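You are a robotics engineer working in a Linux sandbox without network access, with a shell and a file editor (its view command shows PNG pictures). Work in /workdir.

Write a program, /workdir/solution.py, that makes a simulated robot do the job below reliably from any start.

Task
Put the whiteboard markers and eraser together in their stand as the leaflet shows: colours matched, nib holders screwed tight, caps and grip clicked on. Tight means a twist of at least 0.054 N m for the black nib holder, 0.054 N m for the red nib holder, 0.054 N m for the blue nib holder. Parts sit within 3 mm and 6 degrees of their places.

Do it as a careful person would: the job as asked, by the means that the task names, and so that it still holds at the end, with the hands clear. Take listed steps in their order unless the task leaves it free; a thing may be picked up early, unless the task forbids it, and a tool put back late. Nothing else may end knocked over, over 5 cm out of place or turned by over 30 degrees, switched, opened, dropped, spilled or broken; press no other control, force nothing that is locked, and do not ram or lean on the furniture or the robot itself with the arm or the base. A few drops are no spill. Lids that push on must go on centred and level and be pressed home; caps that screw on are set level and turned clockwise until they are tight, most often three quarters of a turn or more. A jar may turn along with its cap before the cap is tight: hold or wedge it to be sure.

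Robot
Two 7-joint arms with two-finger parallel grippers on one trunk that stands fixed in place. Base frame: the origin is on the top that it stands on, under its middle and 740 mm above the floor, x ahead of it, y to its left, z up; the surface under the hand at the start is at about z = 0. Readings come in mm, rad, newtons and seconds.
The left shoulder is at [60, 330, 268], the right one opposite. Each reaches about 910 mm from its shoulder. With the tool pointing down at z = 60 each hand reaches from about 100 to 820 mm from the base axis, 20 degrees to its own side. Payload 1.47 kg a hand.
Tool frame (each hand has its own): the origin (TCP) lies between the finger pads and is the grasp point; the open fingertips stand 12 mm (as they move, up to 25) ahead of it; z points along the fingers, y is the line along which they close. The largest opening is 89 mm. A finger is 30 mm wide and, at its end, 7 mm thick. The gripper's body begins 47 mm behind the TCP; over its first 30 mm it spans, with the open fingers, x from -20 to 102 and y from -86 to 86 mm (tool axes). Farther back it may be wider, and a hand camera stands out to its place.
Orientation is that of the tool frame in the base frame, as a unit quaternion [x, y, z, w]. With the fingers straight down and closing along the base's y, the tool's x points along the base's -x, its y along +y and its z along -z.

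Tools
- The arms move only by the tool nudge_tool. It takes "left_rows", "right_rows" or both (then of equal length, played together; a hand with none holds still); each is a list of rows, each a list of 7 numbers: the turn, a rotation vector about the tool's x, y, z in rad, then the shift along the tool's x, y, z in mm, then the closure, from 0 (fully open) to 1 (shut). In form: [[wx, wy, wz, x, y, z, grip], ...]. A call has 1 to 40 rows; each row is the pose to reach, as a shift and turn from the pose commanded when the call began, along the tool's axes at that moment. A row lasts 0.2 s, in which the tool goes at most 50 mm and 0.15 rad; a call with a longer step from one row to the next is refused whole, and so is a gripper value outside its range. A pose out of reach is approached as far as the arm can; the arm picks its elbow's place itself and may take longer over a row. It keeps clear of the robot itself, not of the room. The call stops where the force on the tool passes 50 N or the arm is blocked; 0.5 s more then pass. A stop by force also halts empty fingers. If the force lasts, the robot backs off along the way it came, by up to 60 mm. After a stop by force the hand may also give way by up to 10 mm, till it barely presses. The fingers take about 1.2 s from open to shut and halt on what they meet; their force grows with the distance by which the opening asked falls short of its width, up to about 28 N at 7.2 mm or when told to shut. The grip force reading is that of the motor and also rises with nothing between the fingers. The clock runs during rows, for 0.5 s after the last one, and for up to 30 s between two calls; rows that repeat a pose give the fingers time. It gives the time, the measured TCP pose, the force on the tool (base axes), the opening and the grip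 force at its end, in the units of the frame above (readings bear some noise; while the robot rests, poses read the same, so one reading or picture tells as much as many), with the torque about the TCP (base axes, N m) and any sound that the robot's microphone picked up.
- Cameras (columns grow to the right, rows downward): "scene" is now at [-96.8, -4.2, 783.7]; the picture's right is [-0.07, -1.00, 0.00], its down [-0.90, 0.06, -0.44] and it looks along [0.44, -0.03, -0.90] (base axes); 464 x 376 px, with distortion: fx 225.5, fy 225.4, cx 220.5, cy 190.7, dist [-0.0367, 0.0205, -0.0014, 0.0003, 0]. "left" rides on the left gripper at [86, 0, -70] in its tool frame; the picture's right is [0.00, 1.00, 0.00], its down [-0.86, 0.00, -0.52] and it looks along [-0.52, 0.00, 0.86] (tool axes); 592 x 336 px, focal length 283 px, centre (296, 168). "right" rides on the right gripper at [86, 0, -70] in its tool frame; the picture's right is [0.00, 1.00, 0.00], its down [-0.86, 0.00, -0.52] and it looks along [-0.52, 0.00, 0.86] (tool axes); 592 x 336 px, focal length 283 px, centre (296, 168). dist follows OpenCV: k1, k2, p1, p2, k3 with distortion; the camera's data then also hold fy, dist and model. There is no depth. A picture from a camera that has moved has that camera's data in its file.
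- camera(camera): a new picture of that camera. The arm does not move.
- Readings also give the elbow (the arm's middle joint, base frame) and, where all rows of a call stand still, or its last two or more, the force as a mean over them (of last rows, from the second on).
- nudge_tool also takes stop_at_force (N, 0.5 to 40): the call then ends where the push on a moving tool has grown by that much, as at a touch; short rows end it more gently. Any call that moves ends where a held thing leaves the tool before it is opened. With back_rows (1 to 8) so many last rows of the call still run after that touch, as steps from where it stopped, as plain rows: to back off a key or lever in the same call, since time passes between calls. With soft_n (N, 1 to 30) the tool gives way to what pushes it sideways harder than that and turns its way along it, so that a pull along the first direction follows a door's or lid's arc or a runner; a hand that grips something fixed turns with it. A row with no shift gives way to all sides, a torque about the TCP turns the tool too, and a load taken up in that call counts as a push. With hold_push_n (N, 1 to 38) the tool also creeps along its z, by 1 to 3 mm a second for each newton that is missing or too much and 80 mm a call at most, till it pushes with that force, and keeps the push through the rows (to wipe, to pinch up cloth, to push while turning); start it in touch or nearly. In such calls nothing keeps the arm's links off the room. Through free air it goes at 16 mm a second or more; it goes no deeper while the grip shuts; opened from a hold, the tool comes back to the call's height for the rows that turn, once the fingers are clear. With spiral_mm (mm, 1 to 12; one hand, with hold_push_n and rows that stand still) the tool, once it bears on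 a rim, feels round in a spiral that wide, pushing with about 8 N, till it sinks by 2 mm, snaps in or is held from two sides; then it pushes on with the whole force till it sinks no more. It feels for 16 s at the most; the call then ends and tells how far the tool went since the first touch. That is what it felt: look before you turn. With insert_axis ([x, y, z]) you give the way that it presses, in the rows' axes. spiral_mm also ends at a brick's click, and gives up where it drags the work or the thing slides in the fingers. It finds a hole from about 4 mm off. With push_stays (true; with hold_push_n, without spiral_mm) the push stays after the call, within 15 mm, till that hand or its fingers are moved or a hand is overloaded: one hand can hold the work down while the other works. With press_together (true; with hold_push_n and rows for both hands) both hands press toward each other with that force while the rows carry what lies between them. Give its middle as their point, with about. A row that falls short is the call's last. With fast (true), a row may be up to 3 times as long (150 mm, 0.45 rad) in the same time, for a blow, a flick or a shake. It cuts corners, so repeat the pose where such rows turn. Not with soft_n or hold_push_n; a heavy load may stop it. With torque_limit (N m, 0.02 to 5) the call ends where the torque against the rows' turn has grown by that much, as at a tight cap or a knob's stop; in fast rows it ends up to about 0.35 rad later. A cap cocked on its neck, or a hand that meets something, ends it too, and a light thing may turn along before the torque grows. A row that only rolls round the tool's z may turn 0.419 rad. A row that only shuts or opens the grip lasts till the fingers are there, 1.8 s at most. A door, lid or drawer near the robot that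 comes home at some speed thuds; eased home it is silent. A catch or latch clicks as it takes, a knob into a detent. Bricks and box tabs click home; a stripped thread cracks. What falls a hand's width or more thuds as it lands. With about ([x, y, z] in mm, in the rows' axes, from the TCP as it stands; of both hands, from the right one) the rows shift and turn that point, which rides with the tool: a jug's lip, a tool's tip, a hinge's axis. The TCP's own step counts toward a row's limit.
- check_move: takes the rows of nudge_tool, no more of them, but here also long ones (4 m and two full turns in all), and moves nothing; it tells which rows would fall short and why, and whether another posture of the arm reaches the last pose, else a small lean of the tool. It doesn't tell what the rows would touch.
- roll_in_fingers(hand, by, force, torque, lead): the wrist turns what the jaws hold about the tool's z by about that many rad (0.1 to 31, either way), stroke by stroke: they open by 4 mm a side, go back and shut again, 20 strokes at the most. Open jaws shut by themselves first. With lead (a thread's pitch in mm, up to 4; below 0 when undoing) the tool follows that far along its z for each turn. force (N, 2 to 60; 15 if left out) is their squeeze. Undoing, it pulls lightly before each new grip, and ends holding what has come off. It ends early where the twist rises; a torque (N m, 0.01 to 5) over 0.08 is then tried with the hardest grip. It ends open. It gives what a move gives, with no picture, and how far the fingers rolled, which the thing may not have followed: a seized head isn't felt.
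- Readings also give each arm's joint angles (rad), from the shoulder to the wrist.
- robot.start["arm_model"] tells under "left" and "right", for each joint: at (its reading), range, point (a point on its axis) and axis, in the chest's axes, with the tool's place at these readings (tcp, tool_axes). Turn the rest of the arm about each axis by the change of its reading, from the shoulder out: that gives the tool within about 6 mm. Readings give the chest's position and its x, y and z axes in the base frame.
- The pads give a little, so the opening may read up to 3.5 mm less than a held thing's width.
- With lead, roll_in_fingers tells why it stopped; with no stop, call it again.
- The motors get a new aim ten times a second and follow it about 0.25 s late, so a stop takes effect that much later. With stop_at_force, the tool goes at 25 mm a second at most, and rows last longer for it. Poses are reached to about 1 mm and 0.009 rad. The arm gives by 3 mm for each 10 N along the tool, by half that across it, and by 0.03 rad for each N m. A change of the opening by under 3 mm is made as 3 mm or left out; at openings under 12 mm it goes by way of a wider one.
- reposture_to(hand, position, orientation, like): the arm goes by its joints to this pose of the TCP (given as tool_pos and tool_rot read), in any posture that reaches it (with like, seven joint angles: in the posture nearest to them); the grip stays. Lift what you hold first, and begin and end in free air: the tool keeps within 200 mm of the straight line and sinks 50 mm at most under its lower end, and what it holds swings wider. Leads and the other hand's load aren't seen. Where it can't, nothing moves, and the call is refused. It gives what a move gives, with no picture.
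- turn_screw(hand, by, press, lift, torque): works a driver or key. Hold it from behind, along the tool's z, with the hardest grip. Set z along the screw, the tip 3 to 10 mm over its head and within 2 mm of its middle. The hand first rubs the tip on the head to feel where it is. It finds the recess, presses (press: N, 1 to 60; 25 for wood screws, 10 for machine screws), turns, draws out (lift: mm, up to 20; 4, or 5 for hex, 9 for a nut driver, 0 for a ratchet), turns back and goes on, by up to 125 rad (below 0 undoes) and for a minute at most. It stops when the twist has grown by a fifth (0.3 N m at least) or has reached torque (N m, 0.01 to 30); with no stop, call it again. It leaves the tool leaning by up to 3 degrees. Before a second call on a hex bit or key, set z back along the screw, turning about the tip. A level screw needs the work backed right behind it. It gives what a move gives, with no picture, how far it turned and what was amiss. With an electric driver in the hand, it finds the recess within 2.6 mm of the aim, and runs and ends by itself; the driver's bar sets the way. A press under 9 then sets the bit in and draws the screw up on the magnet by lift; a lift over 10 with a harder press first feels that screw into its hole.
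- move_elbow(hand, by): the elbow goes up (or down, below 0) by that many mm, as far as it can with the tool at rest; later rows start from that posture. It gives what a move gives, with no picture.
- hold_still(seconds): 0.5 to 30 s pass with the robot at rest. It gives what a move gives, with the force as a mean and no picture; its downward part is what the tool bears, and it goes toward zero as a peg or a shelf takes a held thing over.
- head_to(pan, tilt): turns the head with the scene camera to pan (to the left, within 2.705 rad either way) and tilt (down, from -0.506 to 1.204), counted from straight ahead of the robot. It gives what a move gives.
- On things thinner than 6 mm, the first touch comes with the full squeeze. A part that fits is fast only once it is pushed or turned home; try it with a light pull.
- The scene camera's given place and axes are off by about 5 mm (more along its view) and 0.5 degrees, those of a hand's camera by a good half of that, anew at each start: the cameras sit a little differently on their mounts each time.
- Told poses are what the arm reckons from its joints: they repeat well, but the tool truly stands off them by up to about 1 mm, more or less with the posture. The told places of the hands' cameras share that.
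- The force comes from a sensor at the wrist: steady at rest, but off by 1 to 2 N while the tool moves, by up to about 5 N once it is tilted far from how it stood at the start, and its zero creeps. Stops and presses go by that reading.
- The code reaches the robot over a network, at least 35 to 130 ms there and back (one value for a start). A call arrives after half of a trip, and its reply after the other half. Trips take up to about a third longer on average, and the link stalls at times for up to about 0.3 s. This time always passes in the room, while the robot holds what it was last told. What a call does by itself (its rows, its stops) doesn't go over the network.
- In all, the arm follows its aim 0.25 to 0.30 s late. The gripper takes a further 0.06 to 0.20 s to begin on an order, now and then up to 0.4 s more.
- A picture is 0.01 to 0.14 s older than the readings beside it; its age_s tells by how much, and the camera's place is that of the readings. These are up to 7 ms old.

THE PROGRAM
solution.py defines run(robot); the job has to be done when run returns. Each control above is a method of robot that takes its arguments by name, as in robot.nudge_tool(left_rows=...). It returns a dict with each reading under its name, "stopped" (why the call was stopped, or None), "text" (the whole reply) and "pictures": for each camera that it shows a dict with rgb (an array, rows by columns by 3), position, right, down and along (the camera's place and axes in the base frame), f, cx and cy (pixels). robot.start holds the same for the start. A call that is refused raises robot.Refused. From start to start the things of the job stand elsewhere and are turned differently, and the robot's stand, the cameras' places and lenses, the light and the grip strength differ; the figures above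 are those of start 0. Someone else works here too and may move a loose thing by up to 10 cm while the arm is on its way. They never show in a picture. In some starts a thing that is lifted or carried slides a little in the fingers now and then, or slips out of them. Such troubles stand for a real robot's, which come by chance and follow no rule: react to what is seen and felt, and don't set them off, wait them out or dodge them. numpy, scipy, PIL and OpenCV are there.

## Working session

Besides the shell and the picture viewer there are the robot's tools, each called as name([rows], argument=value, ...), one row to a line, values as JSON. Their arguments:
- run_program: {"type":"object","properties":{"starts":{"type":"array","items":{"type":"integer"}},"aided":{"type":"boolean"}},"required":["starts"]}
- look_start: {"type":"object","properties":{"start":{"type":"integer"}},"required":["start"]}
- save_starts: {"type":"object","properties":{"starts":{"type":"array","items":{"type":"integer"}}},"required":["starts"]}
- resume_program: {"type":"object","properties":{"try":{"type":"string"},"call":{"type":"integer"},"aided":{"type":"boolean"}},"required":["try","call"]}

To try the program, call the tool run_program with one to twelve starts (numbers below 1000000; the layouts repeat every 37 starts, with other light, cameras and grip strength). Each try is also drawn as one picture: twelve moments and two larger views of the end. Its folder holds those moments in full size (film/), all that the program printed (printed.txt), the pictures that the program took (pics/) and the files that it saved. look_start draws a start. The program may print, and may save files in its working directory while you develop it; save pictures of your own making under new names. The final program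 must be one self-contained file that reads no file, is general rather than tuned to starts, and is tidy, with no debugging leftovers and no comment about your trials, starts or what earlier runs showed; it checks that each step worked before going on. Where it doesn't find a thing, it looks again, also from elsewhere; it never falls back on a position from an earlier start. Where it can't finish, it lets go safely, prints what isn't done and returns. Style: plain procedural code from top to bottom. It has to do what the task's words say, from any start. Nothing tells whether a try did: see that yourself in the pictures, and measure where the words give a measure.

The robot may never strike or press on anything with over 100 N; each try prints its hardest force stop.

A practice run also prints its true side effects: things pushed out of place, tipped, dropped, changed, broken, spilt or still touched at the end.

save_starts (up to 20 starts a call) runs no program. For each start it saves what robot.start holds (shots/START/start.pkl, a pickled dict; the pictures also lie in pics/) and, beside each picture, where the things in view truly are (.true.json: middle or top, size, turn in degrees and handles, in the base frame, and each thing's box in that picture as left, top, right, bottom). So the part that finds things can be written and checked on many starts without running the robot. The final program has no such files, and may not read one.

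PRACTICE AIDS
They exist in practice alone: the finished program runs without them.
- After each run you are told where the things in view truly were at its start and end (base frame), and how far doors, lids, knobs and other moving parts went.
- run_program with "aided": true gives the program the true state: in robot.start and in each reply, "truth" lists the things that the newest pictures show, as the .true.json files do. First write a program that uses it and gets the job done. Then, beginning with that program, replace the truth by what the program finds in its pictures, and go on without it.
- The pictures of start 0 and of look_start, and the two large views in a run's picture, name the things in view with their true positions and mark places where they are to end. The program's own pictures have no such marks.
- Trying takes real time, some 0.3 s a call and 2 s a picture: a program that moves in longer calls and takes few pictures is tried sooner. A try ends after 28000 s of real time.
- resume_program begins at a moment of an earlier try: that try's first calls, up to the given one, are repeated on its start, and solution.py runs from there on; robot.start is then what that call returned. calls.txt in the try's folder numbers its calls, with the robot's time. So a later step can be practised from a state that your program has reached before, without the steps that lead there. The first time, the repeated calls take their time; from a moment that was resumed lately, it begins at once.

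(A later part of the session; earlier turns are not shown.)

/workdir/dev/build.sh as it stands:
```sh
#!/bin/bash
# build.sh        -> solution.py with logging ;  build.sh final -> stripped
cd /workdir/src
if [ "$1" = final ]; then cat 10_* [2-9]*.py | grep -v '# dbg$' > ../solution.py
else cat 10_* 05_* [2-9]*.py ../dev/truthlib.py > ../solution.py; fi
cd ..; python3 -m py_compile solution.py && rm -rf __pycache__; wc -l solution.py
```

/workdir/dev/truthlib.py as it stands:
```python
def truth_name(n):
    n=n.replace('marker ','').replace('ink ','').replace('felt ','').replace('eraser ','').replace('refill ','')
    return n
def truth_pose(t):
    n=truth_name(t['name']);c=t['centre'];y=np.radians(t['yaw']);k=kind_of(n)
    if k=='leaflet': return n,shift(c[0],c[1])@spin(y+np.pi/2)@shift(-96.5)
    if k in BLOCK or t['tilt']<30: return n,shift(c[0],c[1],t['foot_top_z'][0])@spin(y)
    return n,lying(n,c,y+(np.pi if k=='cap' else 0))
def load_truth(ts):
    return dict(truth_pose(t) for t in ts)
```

```bash
cd /workdir; cat src/30_motion.py; sed -n 1,190p src/60_skills.py
```

```text
# ----------------------------------------------------------------------------------------- motion

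def ask(robot, control, **arguments):
    """Call a control and keep its readings; None if it is refused."""
    try:
        reply = getattr(robot, control)(**arguments)
    except robot.Refused as why:
        note("refused", control, why)  # dbg
        return None
    now.update({key: value for key, value in reply.items() if key != "pictures"})
    sounds.extend(word for line in reply["text"].splitlines() if "heard" in line for word in re.findall("[a-z]+", line))
    if reply["stopped"] or "heard" in reply["text"]: note("  *", control, reply["stopped"], [line for line in reply["text"].splitlines() if "heard" in line]) if "as much as was asked" not in (reply["stopped"] or "") else 0  # dbg
    TRUTH[0] = reply.get("truth", TRUTH[0])  # dbg
    for hand in held: note("      hold", held[hand][0], HOLD(hand), control) if HOLD(hand) else 0  # dbg
    for hand in [hand for hand in held if width_of(hand) < 6 or "left the tool" in (reply["stopped"] or "")]:
        note("LOST", held[hand][0], tool_of(hand)[:3, 3])  # dbg
        name, grasp = held.pop(hand)
        last_seen[name] = let_go_at[name] = middle_of(name, tool_of(hand) @ grasp)
        oriented.pop(name, None)
    return reply


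def joints_of(hand):
    return np.array(now[hand + "_joint angles"], float)


def tool_of(hand):
    return frame(now[hand + "_tool_pos"], Rotation.from_quat(now[hand + "_tool_rot"]).as_matrix())


def width_of(hand):
    return now[hand + "_grip_width"]


def force_on(hand):
    return np.array(now[hand + "_wrist_force"], float)


def balls_of(hand):
    return hand_balls(width_of(hand), held.get(hand))


def row(hand, turn=(0, 0, 0), move=(0, 0, 0)):
    return [float(value) for value in (*turn, *move, np.clip(1 - opening[hand] / FULLY_OPEN, 0, 1))]


def nudge(robot, hand, rows, **options):
    return ask(robot, "nudge_tool", **{hand + "_rows": rows}, **options)


def set_fingers(robot, hand, width):
    for _ in range(3):
        if opening[hand] == width and width_of(hand) > width - 4:
            return
        opening[hand] = width
        nudge(robot, hand, [row(hand)])


def glide(robot, hand, pose, step=25.0, **options):
    """One straight move of the tool; tells whether it ran to its end."""
    here = tool_of(hand)
    turn, move = turn_between(here, pose), carry(inverse(here), pose[:3, 3])
    count = int(np.clip(np.ceil(max(np.linalg.norm(move) / step, np.linalg.norm(turn) / 0.12)), 1, 40))
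    reply = nudge(robot, hand, [row(hand, turn * k / count, move * k / count) for k in range(1, count + 1)], **options)
    return bool(reply) and not reply["stopped"]


def step(robot, hand, moves):
    """Shift the tool through points that are given in base axes, from where it was last told to be."""
    nudge(robot, hand, [row(hand, move=move) for move in np.array(moves, float) @ tool_of(hand)[:3, :3]])


def is_at(hand, pose, within=1.0):
    here = tool_of(hand)
    return distance(here, pose) < within and np.linalg.norm(turn_between(here, pose)) < within / 60


def settle(robot, hand, pose, within=1.0, **options):
    """Go straight to a pose and take out what the move left over."""
    for _ in range(3):
        if is_at(hand, pose, within):
            return True
        if not glide(robot, hand, pose, **options):
            return False
    return is_at(hand, pose, 2 * within + 1)


def find_way(hand, goal, solids, other_arm):
    """Postures that lead from the present one to the goal along free straight lines, or None."""
    start, balls = joints_of(hand), balls_of(hand)
    ends = np.minimum(clearance(hand, np.array([start, goal]), balls, solids, other_arm), 0) - 1
    weights = np.array([1, 1, 0.8, 0.8, 0.5, 0.5, 0.25])

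    def free(a, b):
        count = int(np.linalg.norm((b - a) * weights) / 0.035) + 2
        for stride in (5, 1):
            way = a + np.linspace(0, 1, count)[::-stride, None] * (b - a)
            from_ends = np.linalg.norm((way[:, None] - [start, goal]) * weights, axis=2)
            wanted = np.minimum((ends + 60 * from_ends).min(1), 15)
            if (clearance(hand, way, balls, solids, other_arm) < wanted).any():
                return False
        return True

    if free(start, goal):
        return [goal]
    trees = [[[start]], [[goal]]]
    for attempt in range(500):
        grown, met = trees[attempt % 2], trees[1 - attempt % 2]
        base = grown[chance.integers(len(grown))][-1]
        above = postures(hand, shift(*chance.normal((0, 0, 130), 50)) @ tool_at(hand, base))
        if len(above) and attempt % 6 < 4:
            sample = above[np.argmin(np.linalg.norm(above - base - chance.normal(0, 0.2, 7), axis=1))]
        else:
            sample = base + chance.random() * (met[0][0] - base) * 0.6 + chance.normal(0, 0.2, 7) / weights
            sample = np.clip(sample, LOWEST + 0.1, HIGHEST - 0.1)
        branch = min(grown, key=lambda way: np.linalg.norm((way[-1] - sample) * weights))
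        if not free(branch[-1], sample):
            continue
        grown.append(branch + [sample])
        for twig in sorted(met, key=lambda way: np.linalg.norm((way[-1] - sample) * weights))[:2]:
            if free(sample, twig[-1]):
                way = (grown[-1] + twig[::-1])[::1 - 2 * (attempt % 2)]
                short, i = [], 0
                while i < len(way) - 1:
                    i = next(j for j in range(len(way) - 1, i, -1) if j == i + 1 or free(way[i], way[j]))
                    short.append(way[i])
                return short
    return None


def apart(hand, first, second):
    """The farthest that any part of an arm is from its place in another posture."""
    centres = arm_balls(hand, np.array([first, second]), PALM_BALLS)[0]
    return np.linalg.norm(centres[0] - centres[1], axis=1).max()


def follow(robot, hand, goal):
    """Bring the arm into a posture, in steps short enough for it to keep to the planned way."""
    limits = np.array([0.8, 0.7, 0.9, 0.9, 1.1, 1.1, 2.0])
    for stride in (1, 0.6, 0.4, 0.3):
        if apart(hand, joints_of(hand), goal) < 8:
            return True
        way = find_way(hand, goal, obstacles(), arm_solids(OTHER[hand]))
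        if way is None:
            note("no way", hand, joints_of(hand), goal)  # dbg
            return False
        steps = []
        for a, b in zip([joints_of(hand)] + way, way):
            steps += list(np.linspace(a, b, int((abs(b - a) / limits).max() / stride) + 2)[1:])
        for posture in steps:
            pose = tool_at(hand, posture)
            reply = ask(robot, "reposture_to", hand=hand, position=pose[:3, 3].tolist(),
                        orientation=Rotation.from_matrix(pose[:3, :3]).as_quat().tolist(), like=posture.tolist())
            if not reply or reply["stopped"] or apart(hand, joints_of(hand), posture) > 45:
                note("off the way", hand, reply and reply["stopped"], posture, joints_of(hand))  # dbg
                break
        else:
            return True
        if is_at(hand, tool_at(hand, goal), 3):
            return True
    return False


def rest_postures(hand):
    """Postures that keep an idle arm high and turned away from the work, the best first."""
    return [np.array([swing, lean, 0, bend, 0, 3 - lean - bend, joints_of(hand)[6]])
            for forms in (((0.1, 1.55), (-0.25, 1.55)), ((0.55, 1.1), (-0.7, 1.7)))
            for swing in (-1.6, -2.1, -1.2, -2.6, -2.9, -0.8, -0.4, 0, 0.4, 0.8) for lean, bend in forms]


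def stand_aside(robot, hand, needed=()):
    """Rest an arm where it leaves room for the postures that the other arm needs."""
    other, choices = OTHER[hand], rest_postures(hand)
    free = clearance(hand, np.array(choices), balls_of(hand), obstacles(), COLUMN[other]) > 20
    choices = [posture for posture, fits in zip(choices, free) if fits]
    choices.sort(key=lambda posture: abs(posture - joints_of(hand)).max() > 0.3)
    if len(needed):
        centres, radii, _ = arm_balls(other, np.array(needed), balls_of(other))
        choices.sort(key=lambda posture: -min(least_gap(centres, radii, arm_solids(hand, posture)).min(), 40))
    return any(abs(posture - joints_of(hand)).max() < 0.3 or follow(robot, hand, posture) for posture in choices[:3])


def travel(robot, hand, chain):
    """Go to the first posture of a chain, with the other arm clear of all of it."""
    if not stand_aside(robot, OTHER[hand], chain):
        stand_aside(robot, hand)
        stand_aside(robot, OTHER[hand], chain)
    return follow(robot, hand, chain[0])


def reach(hand, poses, balls, solids, caution):
    """The easiest chain of like postures through the poses, as (cost, chain), or None."""
    options = [postures(hand, pose) for pose in poses]
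    if not all(len(many) for many in options):
        return None
    chains = [options[-1]]
    for many, pose, later in zip(options[-2::-1], poses[-2::-1], poses[:0:-1]):
        change = np.linalg.norm(chains[0][:, None] - many[None], axis=2)
        allowed = 0.25 + distance(pose, later) / 130 + 1.5 * np.linalg.norm(turn_between(pose, later))
        alike = change.min(1) < allowed
        chains = [many[change.argmin(1)[alike]]] + [chain[alike] for chain in chains]
    if not len(chains[0]):
        return None
    costs = (strain(hand, chains[0]) + strain(hand, chains[-1])) / 2
    costs += 0.06 * np.linalg.norm(chains[0] - joints_of(hand), axis=1)
    order = np.flatnonzero(costs < 3.5)
    for _, arm, chain, way in shunned:
        if distance(way[0], poses[0]) < 80:
            costs += 0.6 * (np.linalg.norm(turn_between(way[0], poses[0])) < 0.1)
            costs += 1.0 * (arm == hand) * (abs(chains[0] - chain[0]).max(1) < 0.35)
    order = order[np.argsort(costs[order])]
    order = order[np.unique((np.linspace(0, 1, 20) ** 2 * (len(order) - 1)).astype(int))] if len(order) else order
    for many in chains[::-1]:
        if len(order):
            spare = clearance(hand, many[order], balls, solids, COLUMN[OTHER[hand]], caution)
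            costs[order] += 0.02 * np.clip(15 - spare, 0, None)
            order = order[spare > 0]
    if not len(order):
        return None
    best = order[np.argmin(costs[order])]
    return costs[best], [many[best] for many in chains]


# ---------------------------------------------------------------------------------------- looking

def arrive(robot, plan):
    """Go to the first pose of a plan; where that fails, the plan is shunned from then on."""
    _, hand, chain, poses = plan
    if travel(robot, hand, chain) and settle(robot, hand, poses[0], 1.5):
        return True
    note("not arrived", hand, chain[0], joints_of(hand))  # dbg
    shunned.append(plan)
    return False


def arrive_by(robot, planner):
    """Plan and go, anew where the way proves shut; gives the plan that got there, or None."""
    for _ in range(3):
        plan = planner()
        if not plan or arrive(robot, plan):
            return plan
    return None


def look(robot, hand, focus=None, earlier=()):
    view = take_picture(robot, hand)
    take_stock([*earlier, view], focus)
    return view


def look_from(robot, plan, focus=None, earlier=()):
    """Carry out a plan for a view; gives the picture, or None."""
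    if plan is None or plan[1] in held:
        return None
    set_fingers(robot, plan[1], FULLY_OPEN)
    return look(robot, plan[1], focus, earlier) if arrive(robot, plan) else None


def scan(robot, names):
    """Look over the table, outward from where the things were last seen, till they are all found."""
    cells, spare = table_cells(25)
    doubt, views = 1.0 * (spare > 0), []
    for _ in range(50):
        missing = [name for name in names if name not in things]
        if not missing or len(views) == 24:
            break
        off = np.linalg.norm((cells - last_seen.get(missing[0], MIDDLE))[:, :2], axis=1)
        likely = np.exp(-off / (200 + 5 * len(views) ** 2)) * doubt
        candidates = np.argsort(-likely)[:300:3]
        nearness = np.exp(-np.linalg.norm(cells[candidates, None] - cells, axis=2) ** 2 / 150 ** 2)
        spot = cells[candidates[np.argmax(nearness @ likely * doubt[candidates])]]
        doubt[np.linalg.norm(cells - spot, axis=1) < 60] *= 0.3
        headings = ALL_ROUND[::2] + chance.random()
        note("find", len(missing), missing[0], "spot", spot, "doubt %.0f" % doubt.sum())  # dbg
        away = 270 if missing[0] in last_seen and len(views) < 2 else 400
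        some = headings if len(views) < 6 else chance.permutation(headings)[:4]
        if len(views) % 5 == 2 and missing[0] in let_go_at and "stand" in things:
            spot, away, some = middle_of(missing[0], seat_of(missing[0])), 240, chance.permutation(headings)[:4]
        plan = plan_view(spot, away, (0.3, 0.65), some) or plan_view(spot, 290, (0.1, 0.5, 0.9), headings)
        view = look_from(robot, plan, earlier=views[-4:])
        if view:
            views.append(view)
            doubt[well_seen(view, cells)] *= 0.06
    return all(name in things for name in names)


def find(robot, names):
    """Make sure of the things' places; the stand and the rack come first, as the parts are told from them."""
    return scan(robot, missing_holders()) and scan(robot, names)


def is_in_place(robot, name):
    """See that a part stands in its seat: from where the nearer hand is, and in doubt from better places."""
    view, denials = look(robot, min(HANDS, key=lambda hand: distance(tool_of(hand), seat_of(name)))), 0
    for slants in ((0.65, 0.9), (0.5, 0.8), None):
        shown = is_shown(view, name, things[name]) if view and "stand" in things else None
        denials += shown is False
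        if shown or denials == 2 or slants is None or not find(robot, []):
            return shown or not denials
        top = carry(seat_of(name), (0, 0, length_of(name)))
        view = look_from(robot, plan_view(top, 210, slants, ALL_ROUND[::2] + chance.random()))


def tell_ends_apart(robot, name):
    """Look at a lying cap, or at a block on edge, from either end, till it is clear which is the lower one."""
    for slant, side in ((0.95, 0), (0.95, 0.4), (0.78, 0.55)):
        if name in oriented or name not in things:
            return
        axis = heading_of(things[name][:3, 2])
        headings = [axis + turn + offset for turn in (0, np.pi) for offset in {-side, side}]
        look_from(robot, plan_view(middle_of(name), 190, (slant,), headings, skip=[name]), name)


# --------------------------------------------------------------------------------------- handling

def grips(hand, thickness):
    return -3.5 < width_of(hand) - thickness < 2


def holds_well(hand):
    """The fingers close further when a part has slid to their edge."""
    return hand in held and width_of(hand) > girth[hand] - 1.3


def height_over(hand, pose):
    return tool_of(hand)[2, 3] - pose[2, 3]


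def bear(robot, hand, unloaded, push, aim=None):
    """Bring the tool's push to a force (base axes), in small steps that may keep it over an aim."""
    give, was_missing = 0.52, 0
    for _ in range(14):
        here, missing = tool_of(hand), push + force_on(hand) - unloaded
        if abs(missing[2]) < 2 and np.linalg.norm(missing[:2]) < 2 + (aim is not None) * abs(push[2]) / 6:
            return
        if missing[2] * was_missing < -6:  # overshot: the arm is stiff in this posture
            give = max(0.55 * give, 0.25)
        target, was_missing = here if aim is None else aim, missing[2]
        move = np.clip((target - here)[:3, 3] + 0.3 * missing, -2.5, 2.5)
        move[2] = np.clip(give * missing[2], -4.5, 6)
        nudge(robot, hand, [row(hand, np.cross(here[:3, 2], target[:3, 2]) @ here[:3, :3], move @ here[:3, :3])])
        note("   bear", push, force_on(hand) - unloaded, (tool_of(hand) - target)[:3, 3], sounds[-1:])  # dbg


def ease_off(robot, hand, unloaded, aim=None):
    bear(robot, hand, unloaded, np.zeros(3), aim)


def squeezed(grasp):
    """A part that lay askew between the fingers is turned into line with them."""
    origin, axis = grasp[:3, 3], grasp[:3, 2]
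    if not 0.15 < abs(axis[1]) < 0.985:
        return grasp
    pivot = origin - axis * origin[1] / axis[1]
    return frame(pivot, Rotation.align_vectors([axis * (1, 0, 1)], [axis])[0].as_matrix()) @ shift(*-pivot) @ grasp


def pick_up(robot, name, plan):
    """Take a part as planned, after a last look at it."""
    _, hand, _, (above, tool) = plan
    believed, width = things[name], span_of(name, tool)
    set_fingers(robot, hand, width)
    if not arrive(robot, plan):
        return False
    look(robot, hand, name)
    if name not in things:
        return False
    change = things[name] @ inverse(believed)
    above, tool = change @ above, change @ tool
    if (distance(things[name], believed) > 15 or np.linalg.norm(turn_between(things[name], believed)) > 0.3
            or hand_room(tool, hand_balls(width), obstacles([name])) < -3):
        note("moved", name, believed[:3, 3], things[name][:3, 3])  # dbg
        return False
    if settle(robot, hand, above) and not glide(robot, hand, tool, 5, stop_at_force=5):
        note("touched", name, (tool_of(hand) - tool)[:3, 3], force_on(hand))  # dbg
        glide(robot, hand, shift(z=1.5) @ tool_of(hand))
    elif is_at(hand, tool, 4):
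        settle(robot, hand, tool)
    if not is_at(hand, tool, 4):
        note("SHORT", name, (tool_of(hand) - tool)[:3, 3])  # dbg
        shunned.append(plan)
        glide(robot, hand, above, 12)
        return False
    set_fingers(robot, hand, 0)
    note("gripped", name, hand, width_of(hand), (tool_of(hand) - tool)[:3, 3], force_on(hand))  # dbg
    if min(thickness_of(name), width - FINGER_GAP) - 3.5 < width_of(hand) < width - FINGER_GAP + 5:
        (taken_upright.add if is_upright(things[name]) else taken_upright.discard)(name)
        held[hand], girth[hand] = (name, squeezed(inverse(tool) @ things[name])), width_of(hand)
        above = above @ inverse(tool) @ tool_of(hand)
    else:
        set_fingers(robot, hand, width)
    lose_track(name)
    let_go_at.pop(name, None)
    glide(robot, hand, above, 12)
    slide = slide_of(look(robot, hand), hand) if hand in held and name in BLOCK else 0
    if abs(slide) > 8:
        note("SLID", name, slide)  # dbg
        held[hand] = name, held[hand][1] @ shift(slide)
        lay_down(robot, hand)
    return hand in held


def rake_out(robot, name, plan):
    """Push or roll a part to where the fingers can get round it; afterwards it has to be found anew."""
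    (_, hand, _, (above, start, end)), believed = plan, middle_of(name)
    set_fingers(robot, hand, 0)
    if arrive(robot, plan) and look(robot, hand, name) and name in things and np.linalg.norm(middle_of(name) - believed) < 4:
        glide(robot, hand, start, 2.5, stop_at_force=3)
        note("rake", name, (tool_of(hand) - start)[:3, 3], force_on(hand), (end - start)[:3, 3], start[:3, 2])  # dbg
        if not is_at(hand, start, 9) or not glide(robot, hand, end @ inverse(start) @ tool_of(hand), 5, stop_at_force=7):
            shunned.append(plan)
        note("raked", name, (tool_of(hand) - end)[:3, 3], force_on(hand))  # dbg
        glide(robot, hand, above @ inverse(start) @ tool_of(hand), 12)
```

```bash
cd /workdir; sed -n 190,465p src/60_skills.py; cat src/70_job.py
```

```text
        glide(robot, hand, above @ inverse(start) @ tool_of(hand), 12)
        lose_track(name)


def release(robot, hand, pose, way_out):
    """Open the fingers from a part that now rests at the pose, and draw them away."""
    name, _ = held.pop(hand)
    things[name], trust[name], let_go_at[name] = pose, 1, middle_of(name, pose)
    if name in BLOCK:  # it may topple, and has to be looked at again
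        del trust[name]
        oriented.pop(name, None)
    set_fingers(robot, hand, width_of(hand) + FINGER_GAP)
    glide(robot, hand, way_out, 12)


def lay_down(robot, hand):
    """Set the part in a hand down on a free spot of the table; failing that, on whatever is below it."""
    for _ in range(4):
        plan = hand in held and plan_laying(hand)
        if plan and arrive(robot, plan) and hand in held:
            (name, grasp), (above, tool), unloaded = held[hand], plan[3], force_on(hand)
            if is_bare(look(robot, hand), middle_of(name, tool @ grasp)):
                glide(robot, hand, shift(z=20) @ tool, 8, stop_at_force=4)
                glide(robot, hand, tool, 2.5, stop_at_force=3)
            if hand in held and height_over(hand, tool) < 15:
                ease_off(robot, hand, unloaded)
                release(robot, hand, shift(z=-0.5) @ tool @ grasp, above)
                note("laid", name, things[name][:3, 3])  # dbg
                return
            glide(robot, hand, above)
            shunned.append(plan)
    if hand in held:
        (name, grasp), above = held[hand], tool_of(hand)
        note("LAST RESORT", name, above[:3, 3])  # dbg
        glide(robot, hand, shift(z=-above[2, 3]) @ above, 8, stop_at_force=3)
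        if hand in held:
            release(robot, hand, tool_of(hand) @ grasp, above)
        lose_track(name)


def move_aside(robot, name):
    """Take a part and set it down on a free spot; tells whether there was a way to take it."""
    plan = plan_move(name)
    if plan and pick_up(robot, name, plan):
        lay_down(robot, plan[1])
    return bool(plan)


def make_room(robot, name):
    """Free a part that the fingers can't get round: move its loose neighbours away, or else rake it out."""
    away = {other: gaps(np.vstack(body_of(other)), np.array(solids_of(name))).min()
            for other in PARTS if other in things and other not in [name, *seated, *racked]}
    if not any(move_aside(robot, other) for other in sorted(away, key=away.get) if away[other] < 40):
        plan = name not in racked and plan_rake(name)
        if plan:
            rake_out(robot, name, plan)
        elif not any(move_aside(robot, other) for other in sorted(away, key=away.get) if 40 <= away[other] < 90):
            lose_track(name)


def line_up(robot, hand):
    """Look at the stand and the held part, and bring the part over its seat; gives the poses of seating."""
    for _ in range(3):
        if not holds_well(hand):
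            return None
        look(robot, hand)
        if "stand" not in things:
            return None
        name, grasp = held[hand]
        turn = heading_of((inverse(seat_of(name)) @ tool_of(hand) @ grasp)[:2, 0])
        if kind_of(name) in BLOCK:
            turn = np.round(turn / np.pi) * np.pi
        poses = seating(name, seat_of(name) @ spin(turn) @ inverse(grasp))
        if not is_at(hand, poses[1], 25) or hand_room(poses[2], hand_balls(width_of(hand)), obstacles([name])) < -5:
            return None
        if is_at(hand, poses[1], 4):
            return poses
        settle(robot, hand, poses[1])
    return None


def tap_round(robot, hand, spots):
    """Press the held part lightly on what it rests on, at one spot after another; tells whether it sank."""
    sunk = tool_of(hand)[2, 3] - 1.6
    step(robot, hand, [(0, 0, -2), (0, 0, -3.5)])
    for x, y in np.diff(spots, axis=0, append=spots[:1]):
        note("   tap", "%.1f" % (tool_of(hand)[2, 3] - sunk - 1.6), tool_of(hand)[:2, 3], force_on(hand))  # dbg
        if not holds_well(hand) or tool_of(hand)[2, 3] < sunk:
            break
        step(robot, hand, [(0, 0, 5.5), (x, y, 5.5), (x, y, 5.5), (x, y, 2), (x, y, 0)])
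    return tool_of(hand)[2, 3] < sunk


def wriggle(robot, hand, unloaded):
    """Feel for a barrel's socket in a spiral, and twist the barrel where it sticks; tells whether it sank."""
    grasp, sunk = held[hand][1], tool_of(hand)[2, 3] - 7
    nudge(robot, hand, [row(hand)] * 2, hold_push_n=6, spiral_mm=4, insert_axis=(-grasp[:3, 2]).tolist())
    for turn in (0.3, -0.3, -0.3, 0.3):
        note("   tap", "%.1f" % (tool_of(hand)[2, 3] - sunk - 7), tool_of(hand)[:2, 3], force_on(hand))  # dbg
        if not holds_well(hand) or tool_of(hand)[2, 3] < sunk:
            break
        bear(robot, hand, unloaded, -5 * UP)
        nudge(robot, hand, [row(hand, turn * k / 3 * grasp[:3, 2]) for k in (1, 2, 3)], about=grasp[:3, 3].tolist())
    return tool_of(hand)[2, 3] < sunk


def level_shift(tool, across, along):
    return shift(*(across * np.cross(tool[:3, 1], UP) + along * tool[:3, 1]))


def feel_slide(robot, hand, above, name):
    """Touch the held part on the rim of its seat; gives how much lower it hangs in the fingers than was thought."""
    balls, solids = hand_balls(width_of(hand)), obstacles([RESTS_ON[name]])
    starts = [level_shift(above, *side * np.array(ON_RIM[kind_of(name)])) @ above for side in (1, -1)]
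    start = max(starts, key=lambda pose: hand_room(shift(z=-WAITS_ABOVE) @ pose, balls, solids))
    settle(robot, hand, start, stop_at_force=5)
    touched = not glide(robot, hand, shift(z=-WAITS_ABOVE - 5.5) @ start, 2.5, stop_at_force=3.5)
    slide = height_over(hand, start) + WAITS_ABOVE
    note("felt", touched, "%.1f" % slide, force_on(hand))  # dbg
    glide(robot, hand, start)
    return slide if touched else 0


def lower_into_seat(robot, hand, let_go, entrance):
    """Lower the held part till it rests, feeling for the way in where it meets a rim; tells whether it is in."""
    kind, unloaded = kind_of(held[hand][0]), force_on(hand)
    hangs = kind == "cartridge"
    for _ in range(6):
        lowest = shift(z=-height_over(hand, let_go) - (0 if hangs else 5)) @ tool_of(hand)
        rests = not glide(robot, hand, lowest, 2.5, stop_at_force=3.5) or (force_on(hand) - unloaded)[2] > 1.5
        height = height_over(hand, let_go)
        deep = height < SEATED_WITHIN[kind] or "snap" in sounds
        note("down", kind, rests, (tool_of(hand) - let_go)[:3, 3], force_on(hand) - unloaded, width_of(hand))  # dbg
        astray = height > entrance + 12 or (hangs and height < entrance - 4.5)  # a cartridge that low is beside the barrel
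        if not holds_well(hand) or not rests or astray or (deep and kind != "nib holder"):
            break
        if kind == "barrel":
            sank = wriggle(robot, hand, unloaded)
        else:
            spread = TAP_SPREAD[kind] * (1 if height > entrance - 8 else 0.5)
            sank = tap_round(robot, hand, THREAD_TAPS[:6 if height < 0.7 else None] if deep else RIM_TAPS * spread)
        ease_off(robot, hand, unloaded)
        if not sank:
            break
    ease_off(robot, hand, unloaded)
    if kind == "nib holder":  # one that sinks nowhere has caught its thread, and would draw the barrel out with it
        return hand in held and rests and (deep or holds_well(hand) and height < entrance + 3)
    return holds_well(hand) and deep and (rests or hangs)


def put_in(robot, hand):
    """Bring the held part into its seat and let it go there."""
    name, grasp = held[hand]
    kind = kind_of(name)
    plan = arrive_by(robot, lambda: holds_well(hand) and plan_seating(hand, name, grasp))
    if not plan or not holds_well(hand) or not settle(robot, hand, plan[3][1], stop_at_force=5):
        return False
    for attempt, offset in enumerate((0, 4.5, -4.5)):
        poses = line_up(robot, hand)
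        if not poses:
            break
        high, above, let_go = (level_shift(pose, offset, 0) @ pose for pose in poses)
        entrance = (above - let_go)[2, 3] - WAITS_ABOVE
        if kind in ON_RIM:
            let_go = shift(z=feel_slide(robot, hand, above, name)) @ let_go
        if settle(robot, hand, above, stop_at_force=5) and holds_well(hand) and lower_into_seat(robot, hand, let_go, entrance):
            release(robot, hand, waiting_pose_of(name), high)
            return True
        upside_down = kind == "cap" and attempt and height_over(hand, let_go) > 20
        settle(robot, hand, shift(z=-height_over(hand, above)) @ tool_of(hand))
        if hand in held and upside_down:
            held[hand], oriented[name] = (name, end_for_end(name, grasp)), 0
            taken_upright.discard(name)
            break
    glide(robot, hand, shift(z=-height_over(hand, plan[3][0])) @ tool_of(hand))
    return False


def over_seat(robot, name, plan, width):
    """Go above a part that waits in its seat and look again; gives the plan's poses, brought up to date."""
    if plan is None:
        return None
    planned = seat_of(name)
    set_fingers(robot, plan[1], max(width, 40))
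    if not arrive(robot, plan):
        return None
    view = look(robot, plan[1])
    if "stand" not in things or distance(seat_of(name), planned) > 12 or is_shown(view, name, things[name]) is False:
        return None
    set_fingers(robot, plan[1], width)
    poses = [seat_of(name) @ inverse(planned) @ pose for pose in plan[3]]
    return poses if settle(robot, plan[1], poses[0]) else None


def twist(robot, hand, angle, **options):
    count = int(abs(angle) / 0.4) + 1
    nudge(robot, hand, [row(hand, (0, 0, angle * k / count)) for k in range(1, count + 1)], **options)


def screw_tight(robot, name):
    """Run a nib holder down under a light push, then twist it home."""
    plan = plan_strokes(name)
    poses = over_seat(robot, name, plan, STEM + FINGER_GAP)
    if not poses:
        return False
    hand, stroke = plan[1], sum(turn_between(a, b)[2] for a, b in zip(poses, poses[1:]))
    turned, hard_strokes, tight = 0.0, 0, False
    while not tight and stroke > 0.6 and turned < 2.5 * RUN_DOWN and hard_strokes < 4:
        aim = shift(z=max(RESTS_HIGH["nib holder"] + 2.5 - turned * PITCH / (2 * np.pi), 2)) @ poses[1]
        if not settle(robot, hand, aim, **({} if turned else {"stop_at_force": 5})):
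            break
        unloaded = force_on(hand)
        set_fingers(robot, hand, 0)
        note("stroke", name, hand, "%.1f of %.1f" % (turned, stroke), width_of(hand), force_on(hand) - unloaded, joints_of(hand), TWIST(name))  # dbg
        if not STEM - 3.5 < width_of(hand) < thickness_of(name) + 2:
            break
        if turned < RUN_DOWN or not grips(hand, STEM):
            twist(robot, hand, stroke, hold_push_n=6 if turned < RUN_DOWN else 14)
            note("   turned", (tool_of(hand) - poses[1])[:3, 3], force_on(hand) - unloaded, now[hand + "_moment"])  # dbg
        else:
            hard_strokes += 1
            tight = twist_home(robot, hand, aim, unloaded, stroke)
        made = wrap(heading_of(aim[:2, 0]) - heading_of(tool_of(hand)[:2, 0]), -0.5)
        turned, stroke = turned + made, stroke if made > stroke - 0.2 else made - 0.3
        ease_off(robot, hand, unloaded, aim)
        set_fingers(robot, hand, STEM + FINGER_GAP)
        if not tight:
            twist(robot, hand, -made)
    if not tight:
        shunned.append(plan)
    note("screwed", name, tight, TWIST(name))  # dbg
    set_fingers(robot, hand, STEM + FINGER_GAP)
    glide(robot, hand, shift(z=50) @ tool_of(hand), 12)
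    return tight


def twist_home(robot, hand, aim, unloaded, stroke):
    """One stroke with the barrel wedged in its socket; tells whether the twist rose well past tight.

    The push goes down and along the stand, toward its middle, where it can neither slide nor tip it.
    """
    slack, steps, high_readings = now[hand + "_moment"][2], max(int(stroke / 0.3), 6), 0
    bear(robot, hand, unloaded, -30 * UP, aim)
    for count in range(steps):
        bear(robot, hand, unloaded, min(6 + 0.5 * count, 10) * things["stand"][:3, 0] - 32 * UP)
        twist(robot, hand, stroke / steps)
        high_readings += count > 0 and now[hand + "_moment"][2] - slack > 1.35 * TIGHT
        note("   hard", (tool_of(hand) - aim)[:3, 3], force_on(hand) - unloaded, now[hand + "_moment"], slack, TWIST(seated[-1]))  # dbg
        if high_readings == 2:
            break
    bear(robot, hand, unloaded, -30 * UP)
    return high_readings == 2


def press_home(robot, name):
    """Press on a cap or the grip with shut fingers till it snaps on."""
    plan = plan_press(name)
    poses = over_seat(robot, name, plan, 0)
    if not poses:
        return False
    hand, (above, tool) = plan[1], poses
    unloaded = force_on(hand)
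    if glide(robot, hand, shift(z=10) @ tool, 5, stop_at_force=4):
        glide(robot, hand, shift(z=-4) @ tool, 1.5, stop_at_force=3)
    aim = tool_of(hand)
    note("press", name, (aim - tool)[:3, 3], force_on(hand) - unloaded)  # dbg
    if -2.5 < height_over(hand, tool) < 5:
        for force in (10, 16, 22, 28, 33, 37, 41, 44):
            bear(robot, hand, unloaded, -force * UP, aim)
            if "snap" in sounds and force > 25:
                break
    ease_off(robot, hand, unloaded, aim)
    glide(robot, hand, above, 12)
    return "snap" in sounds


# ---------------------------------------------------------------------------------------- the job

def get_bearings(robot):
    """Calibrate the hand cameras, find the table and the leaflet, then the stand and the parts; False without a table."""
    now.update({key: value for key, value in robot.start.items() if key != "pictures"})
    opening.update({hand: FULLY_OPEN for hand in HANDS})
    slots.update({colour + " " + kind: (x, y) for kind, y in RACK_ROWS.items() for colour, x in zip(COLOURS, RACK_COLUMNS)})
    racked.extend(slots)
    for hand in HANDS:
        calibrate(prepare(hand, robot.start["pictures"][hand]))
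    views = [prepare("scene", robot.start["pictures"]["scene"])]
    for pan in (0.0, -0.9, 0.9, None):
        find_table(views)
        if "table" in room:
            find_leaflet(views)
        if "leaflet" in things or pan is None:
            break
        ask(robot, "head_to", pan=pan, tilt=1.0)
        views.append(take_picture(robot, "scene"))
    if "table" not in room:
        return False
    if find(robot, []):  # from far off, the rack's two rows may be mistaken for each other
        look_from(robot, plan_view(middle_of("rack") + 40 * UP, 270, (0.2, 0.5)))
    find(robot, PARTS)
    for hand, aside in itertools.product(HANDS, (150, 300, 0)):
        if calibration[hand] < WELL_CALIBRATED:
            look_from(robot, plan_view(MIDDLE + (0, SIDE[hand] * aside, 0), 350, (0.3, 0.5), hands=[hand]))
    return True


def bring_to_seat(robot, name):
    """Fetch a part and put it in its seat; one that lies awkwardly is first moved to a free spot."""
    moves = misses = 0
    for _ in range(12):
        if not find(robot, [name]) or name in seated:
            break
        if kind_of(name) in ("cap", "pad", "grip") and abs(things[name][2, 2]) < 0.5:
            tell_ends_apart(robot, name)
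            if name not in things:
                continue
        plan = plan_pick(name)
        note("plan", name, plan and plan[1], CHOICE[0])  # dbg
        awkward = not plan or (plan[0] > 3.2 and not moves and name not in racked)
        if awkward or (kind_of(name) == "cap" and name not in oriented and not moves):
            plan, awkward = plan_move(name), True
        if not plan or misses == 3 and name not in racked:
            make_room(robot, name)
            misses = 0
        elif not pick_up(robot, name, plan):
            misses += 1
        else:
            sounds.clear()
            if not awkward and put_in(robot, plan[1]):
                seated.append(name)
                break
            lay_down(robot, plan[1])
            moves, misses = moves + 1, 0
    return name in seated


def fit_part(robot, name):
    """Seat a part and make it fast; tells whether that worked."""
    fasten = {"nib holder": screw_tight, "cap": press_home, "grip": press_home}.get(kind_of(name))
    for attempt in range(5):
        if not (name in seated or bring_to_seat(robot, name)) or not find(robot, []):
            return False
        if fasten and fasten(robot, name):
            return True
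        if not is_in_place(robot, name):
            note("NOT IN PLACE", name)  # dbg
            lose_track(name)
        elif not fasten:
            return True
        elif attempt % 2 and fasten is press_home:
            move_aside(robot, name)
    return False


def run(robot):
    ROBOT[0] = robot  # dbg
    if not get_bearings(robot):
        print("Nothing is done: the table was not found.")
        return
    steps = [list(parts) for _, parts in itertools.groupby(PARTS, kind_of)]
    for name in [name for parts in steps for name in 2 * parts] + PARTS:  # what fails is tried again
        if name not in done: note("=====", name)  # dbg
        if name not in done and RESTS_ON[name] in done + ["stand"] and fit_part(robot, name):
            done.append(name)
            things[name] = seat_of(name)
    left_over = [name for name in PARTS if name not in done or kind_of(name) in ("cap", "grip") and not is_in_place(robot, name)]
    for hand in HANDS:
        stand_aside(robot, hand)
    take_picture(robot, "scene"); note("FINAL", FINAL())  # dbg
    print("Not done: " + ", ".join(left_over) if left_over else "The markers and the eraser are together in their stand.")
```

```bash
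cd /workdir; cat dev/env.py; cat dev/lg.sh; W=150 dev/lg.sh 051 442 0 9999 'hold\|tap\|bear\|hard\|turned\|stroke' | grep -n "red nib\|SHORT\|rake\|refused\|not arr" | head -60
```

```text
import glob,sys
sys.path.insert(0,'/workdir/dev')
_src=''.join(open(f).read() for f in ['/workdir/src/10_geometry.py','/workdir/src/05_debug.py']+sorted(glob.glob('/workdir/src/[2-9]*.py'))+['/workdir/dev/truthlib.py'])
exec(compile(_src.replace('open("log.txt", "w")','sys.stdout'),'all','exec'))
open('/tmp/all.py','w').write(_src)
from layouts import layout
def reset():
    for d in(now,opening,held,things,room,slots,mounting,balance,tints,last_seen,trust): d.clear()
    done.clear();racked.clear();calibration.update(left=.5,right=.5)
def start(s):
    reset();st=pickle.load(open(f'/workdir/shots/{s}/start.pkl','rb'));now.update(st);return st
def show(view,items=(),scale=2,mask=True,crop=None,flip=None):
    im=np.clip(255*(view['rgb'][:,:,::-1]/2.4)**.75,0,255).astype(np.uint8)
    if mask: im[view['seen']<.5]//=2
    im=cv2.resize(im,None,fx=scale,fy=scale,interpolation=cv2.INTER_CUBIC)
    for shape,pose,col in items:
        for c,pieces in shape:
            p,n=outline(view,pieces,pose,1.5);p=carry(pose,p);p=p[carry(view['to_camera'],p)[:,2]>10]
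            for u in ((project(view,p)+.5)*scale-.5).round().astype(int):
                if 0<=u[0]<im.shape[1] and 0<=u[1]<im.shape[0]: im[u[1],u[0]]=col
    if crop is not None:
        u=((project(view,np.array(crop[0],float))+.5)*scale).astype(int);r=crop[1]
        im=cv2.copyMakeBorder(im,2*r,2*r,2*r,2*r,0);u=np.clip(u+2*r,r,np.array(im.shape[1::-1])-r);im=im[u[1]-r:u[1]+r,u[0]-r:u[0]+r]
    return np.ascontiguousarray(im[::-1,::-1]) if view['camera']!='scene' else im
def sheet(ims,cols,out='/workdir/view/a.png',labels=None):
    h=max(i.shape[0] for i in ims);w=max(i.shape[1] for i in ims);S=np.zeros((h*((len(ims)+cols-1)//cols),w*cols,3),np.uint8)
    for k,i in enumerate(ims):
        S[k//cols*h:k//cols*h+i.shape[0],k%cols*w:k%cols*w+i.shape[1]]=i
        if labels: cv2.putText(S,str(labels[k]),(k%cols*w+3,k//cols*h+13),0,.45,(0,255,255),1)
    cv2.imwrite(out,S)
def loadv(f,state=True):
    d=pickle.load(open(f,'rb'));now.update(d['now']);d['picture']['rgb']=cv2.imdecode(d['picture']['rgb'],1)
    if state:
        for k in('things','held','room','slots','mounting'): globals()[k].clear();globals()[k].update(d[k])
        done[:]=d['done'];racked[:]=d['racked']
    return prepare(d['camera'],d['picture']),d
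def yaw(p): return heading_of(p[:3,0])
def rack_of(T):
    a,b=T['blue barrel'][:3,3],T['red barrel'][:3,3]; c=T['blue cartridge'][:3,3]; k=T['black barrel'][:3,3]
    p=(c+k)/2;p[2]=0; return frame(p)@spin(heading_of(b-a))
def default_slots():
    slots.update({c+' '+k:(x,RACK_ROWS[k]) for k,cs in(('barrel',('blue','black','red')),('cartridge',('red','blue','black'))) for c,x in zip(cs,RACK_COLUMNS)})
def files(run): return sorted(glob.glob(f'/workdir/runs/{run}/v*.pkl'))
def loadx(f):
    v,d=loadv(f); seated[:]=d.get('seated',d['done']); T=load_truth(d['truth'] or [])
    return v,d,T
def load_state(f):
    """state from truth, for pictures of oracle runs"""
    v,d,T=loadx(f); s=int(f.split('start')[1].split('/')[0]); L=load_truth(layout(s).values()); default_slots()
    if 'stand' in T: things['stand']=T['stand']
    things.setdefault('stand',L['stand']); things['rack']=rack_of(L); H=[h[0] for h in held.values()]
    for n in T:
        if n not in seated+racked+H and n!='leaflet' and (kind_of(n) in PROFILE and T[n][2,3]>7 and is_upright(T[n]) or n in('pad','grip') and T[n][2,3]>20): seated.append(n); things[n]=T[n]
    for n in racked: things[n]=L[n]
    TRUTH[0]=d['truth']
    if '/01' in f or '/02' in f and int(f.split('runs/')[1][:3])<25:
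        h=v['camera']
        if h in mounting: mounting[h]=mounting[h]@shift(z=-2.1); v=prepare(h,d['picture'])
    return v,d,T,L
#!/bin/bash
# lg.sh run start from to [exclude]
awk -v a=${3:-0} -v b=${4:-99999} '$1>=a && $1<=b' /workdir/runs/$1_start$2/log.txt | grep -v "^ *[0-9.]* *\(${5:-bear\|hard\|turned\|stroke\|picture\|gate\|=====}\)" | sed 's/np.float64//g; s/  */ /g; s/stopped in row [0-9]* //; s/; the commanded pose is now the measured one//; s/nudge_tool//' | cut -c1-${W:-130} | awk '{k=$2 $3 $4; if(k==p && $2=="find"){n++; next} if(n) print "   (+" n ")"; n=0; p=k; print}'
30: 31.9 find 2 red nib holder spot [150. 50. 10.] doubt 1488
35: 34.8 noted red nib holder ['[-0.5 1.5 0.1]'] r 410 
124: 261.3 noted red nib holder ['[0. 1.4 0.1]'] r 406 
140: 407.9 ===== red nib holder
141: 407.9 plan red nib holder None (0.6, (0.35), (1.03))
143: 423.9 noted red nib holder ['[0.5 0.9 0.1]'] r 154 
144: 427.7 SHORT red nib holder [ 0.48 0.22 70.15]
145: 428.4 plan red nib holder None (4.5, (1.01), (1.01))
147: 446.0 noted red nib holder ['[0.6 1.9 0.1]'] r 147 
148: 448.4 SHORT red nib holder [-0.15 -0.72 66.59]
149: 449.1 plan red nib holder None (4.62, (1.45), (1.45))
151: 479.2 noted red nib holder ['[0.5 1.2 0.1]'] r 183 
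152: 487.6 gripped red nib holder right 14.1 [-0.54 3.44 0.82] [-3.9 6.8 2.9]
153: 491.6 find 1 red nib holder spot [ 75. -225. 10.] doubt 1696
156: 514.5 noted red nib holder ['[ 0.5 -0.5 0.1]'] r 264 
158: 514.5 plan red nib holder None (4.8, (1.37), (1.37))
159: 547.5 refused reposture_to it found no way there; nothing moved
161: 547.5 refused reposture_to it found no way there; nothing moved
163: 548.6 refused reposture_to it found no way there; nothing moved
165: 548.6 refused reposture_to it found no way there; nothing moved
167: 548.6 not arrived right [-0.22 0.73 1.48 2.84 -0.36 1.34 -2.41] [-0.41 0.72 1.55 2.62 -0.45 1.51 -2.28]
168: 548.6 plan red nib holder None (2.22, (2.0), (2.0))
170: 561.4 not arrived right [ 0.51 -0.81 1.67 2.61 0.51 1.55 2.48] [-0.41 0.72 1.55 2.62 -0.45 1.51 -2.28]
171: 561.4 plan red nib holder None (3.3, (1.34), (1.34))
172: 580.4 refused reposture_to it found no way there; nothing moved
174: 582.0 refused reposture_to it found no way there; nothing moved
176: 583.2 refused reposture_to it found no way there; nothing moved
178: 584.2 refused reposture_to it found no way there; nothing moved
180: 584.2 not arrived right [ 2.3 -0.54 -0.49 2.94 -0.16 1.42 0.21] [ 2.09 -0.55 -0.32 2.92 -0.11 1.41 -0.02]
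181: 584.2 plan red nib holder None (2.22, (2.14), (2.14))
182: 601.6 refused reposture_to it found no way there; nothing moved
184: 601.6 refused reposture_to it found no way there; nothing moved
186: 602.8 refused reposture_to it found no way there; nothing moved
188: 602.8 refused reposture_to it found no way there; nothing moved
190: 602.8 not arrived right [ 1.83 -0.49 0.04 2.94 0.03 1.41 0. ] [ 1.9 -0.57 0.08 2.75 0.12 1.67 0.1 ]
191: 602.8 plan red nib holder None (2.22, (2.3), (2.3))
192: 618.5 refused reposture_to it found no way there; nothing moved
194: 620.0 refused reposture_to it found no way there; nothing moved
196: 620.0 refused reposture_to it found no way there; nothing moved
198: 620.0 refused reposture_to it found no way there; nothing moved
200: 620.0 not arrived right [ 1.13 -0.6 1.73 2.73 0.34 1.4 2.58] [ 1.31 -0.6 1.32 2.74 0.28 1.48 1.95]
201: 620.0 plan red nib holder None (2.1, (2.63), (2.63))
203: 635.3 noted red nib holder ['[-0. 2.1 0.1]'] r 180 
204: 639.5 SHORT red nib holder [-12.89 19.63 18.42]
205: 640.9 plan red nib holder None (3.3, (1.79), (1.79))
207: 652.1 not arrived right [ 0.78 -0.39 0.96 2.79 0.31 1.34 -0.21] [ 0.44 -0.49 1.72 2.62 0.31 1.42 2.72]
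208: 652.1 plan red nib holder None (1.47, (0.93), (0.93))
210: 688.8 tracked red nib holder 0.825 0.851063829787234
211: 688.8 noted red nib holder ['[0.5 2.3 0.1]'] r 165 
212: 691.6 SHORT red nib holder [-0.75 15.33 22.55]
213: 693.0 plan red nib holder None (1.35, (1.66), (1.66))
214: 726.8 refused reposture_to it found no way there; nothing moved
216: 726.8 refused reposture_to it found no way there; nothing moved
218: 726.8 refused reposture_to it found no way there; nothing moved
220: 727.9 refused reposture_to it found no way there; nothing moved
222: 727.9 not arrived right [ 1.49 -0.5 0.92 2.94 0.35 1.29 -0.31] [ 1.48 -0.54 0.93 2.8 0.36 1.44 -0.29]
236: 868.1 ===== red nib holder
237: 868.1 plan red nib holder None (0.0, (0.55), (0.72))
239: 881.2 tracked red nib holder 0.8235294117647058 0.7555555555555555
240: 881.2 noted red nib holder ['[-0.1 1.5 0.1]'] r 164 
```

```bash
cd /workdir; dev/build.sh; python3 dev/t_rake.py "[('051_start442/v028','red nib holder'),('051_start442/v033','red nib holder')]"
```

```text
2314 solution.py
051_start442/v028 red nib holder [  30. -242.   15.] [ 0.97  0.04 -0.26] 25 (np.float64(2.0), 'right', array([-33.,  30.,   0.]), array([  57., -229.,   47.])) move True 13s
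051_start442/v033 red nib holder [  32. -265.   15.] [ 0.21  0.94 -0.26] 20 (np.float64(1.5), 'right', array([93., 59.,  0.]), array([  -2., -263.,   32.])) move True 10s
```

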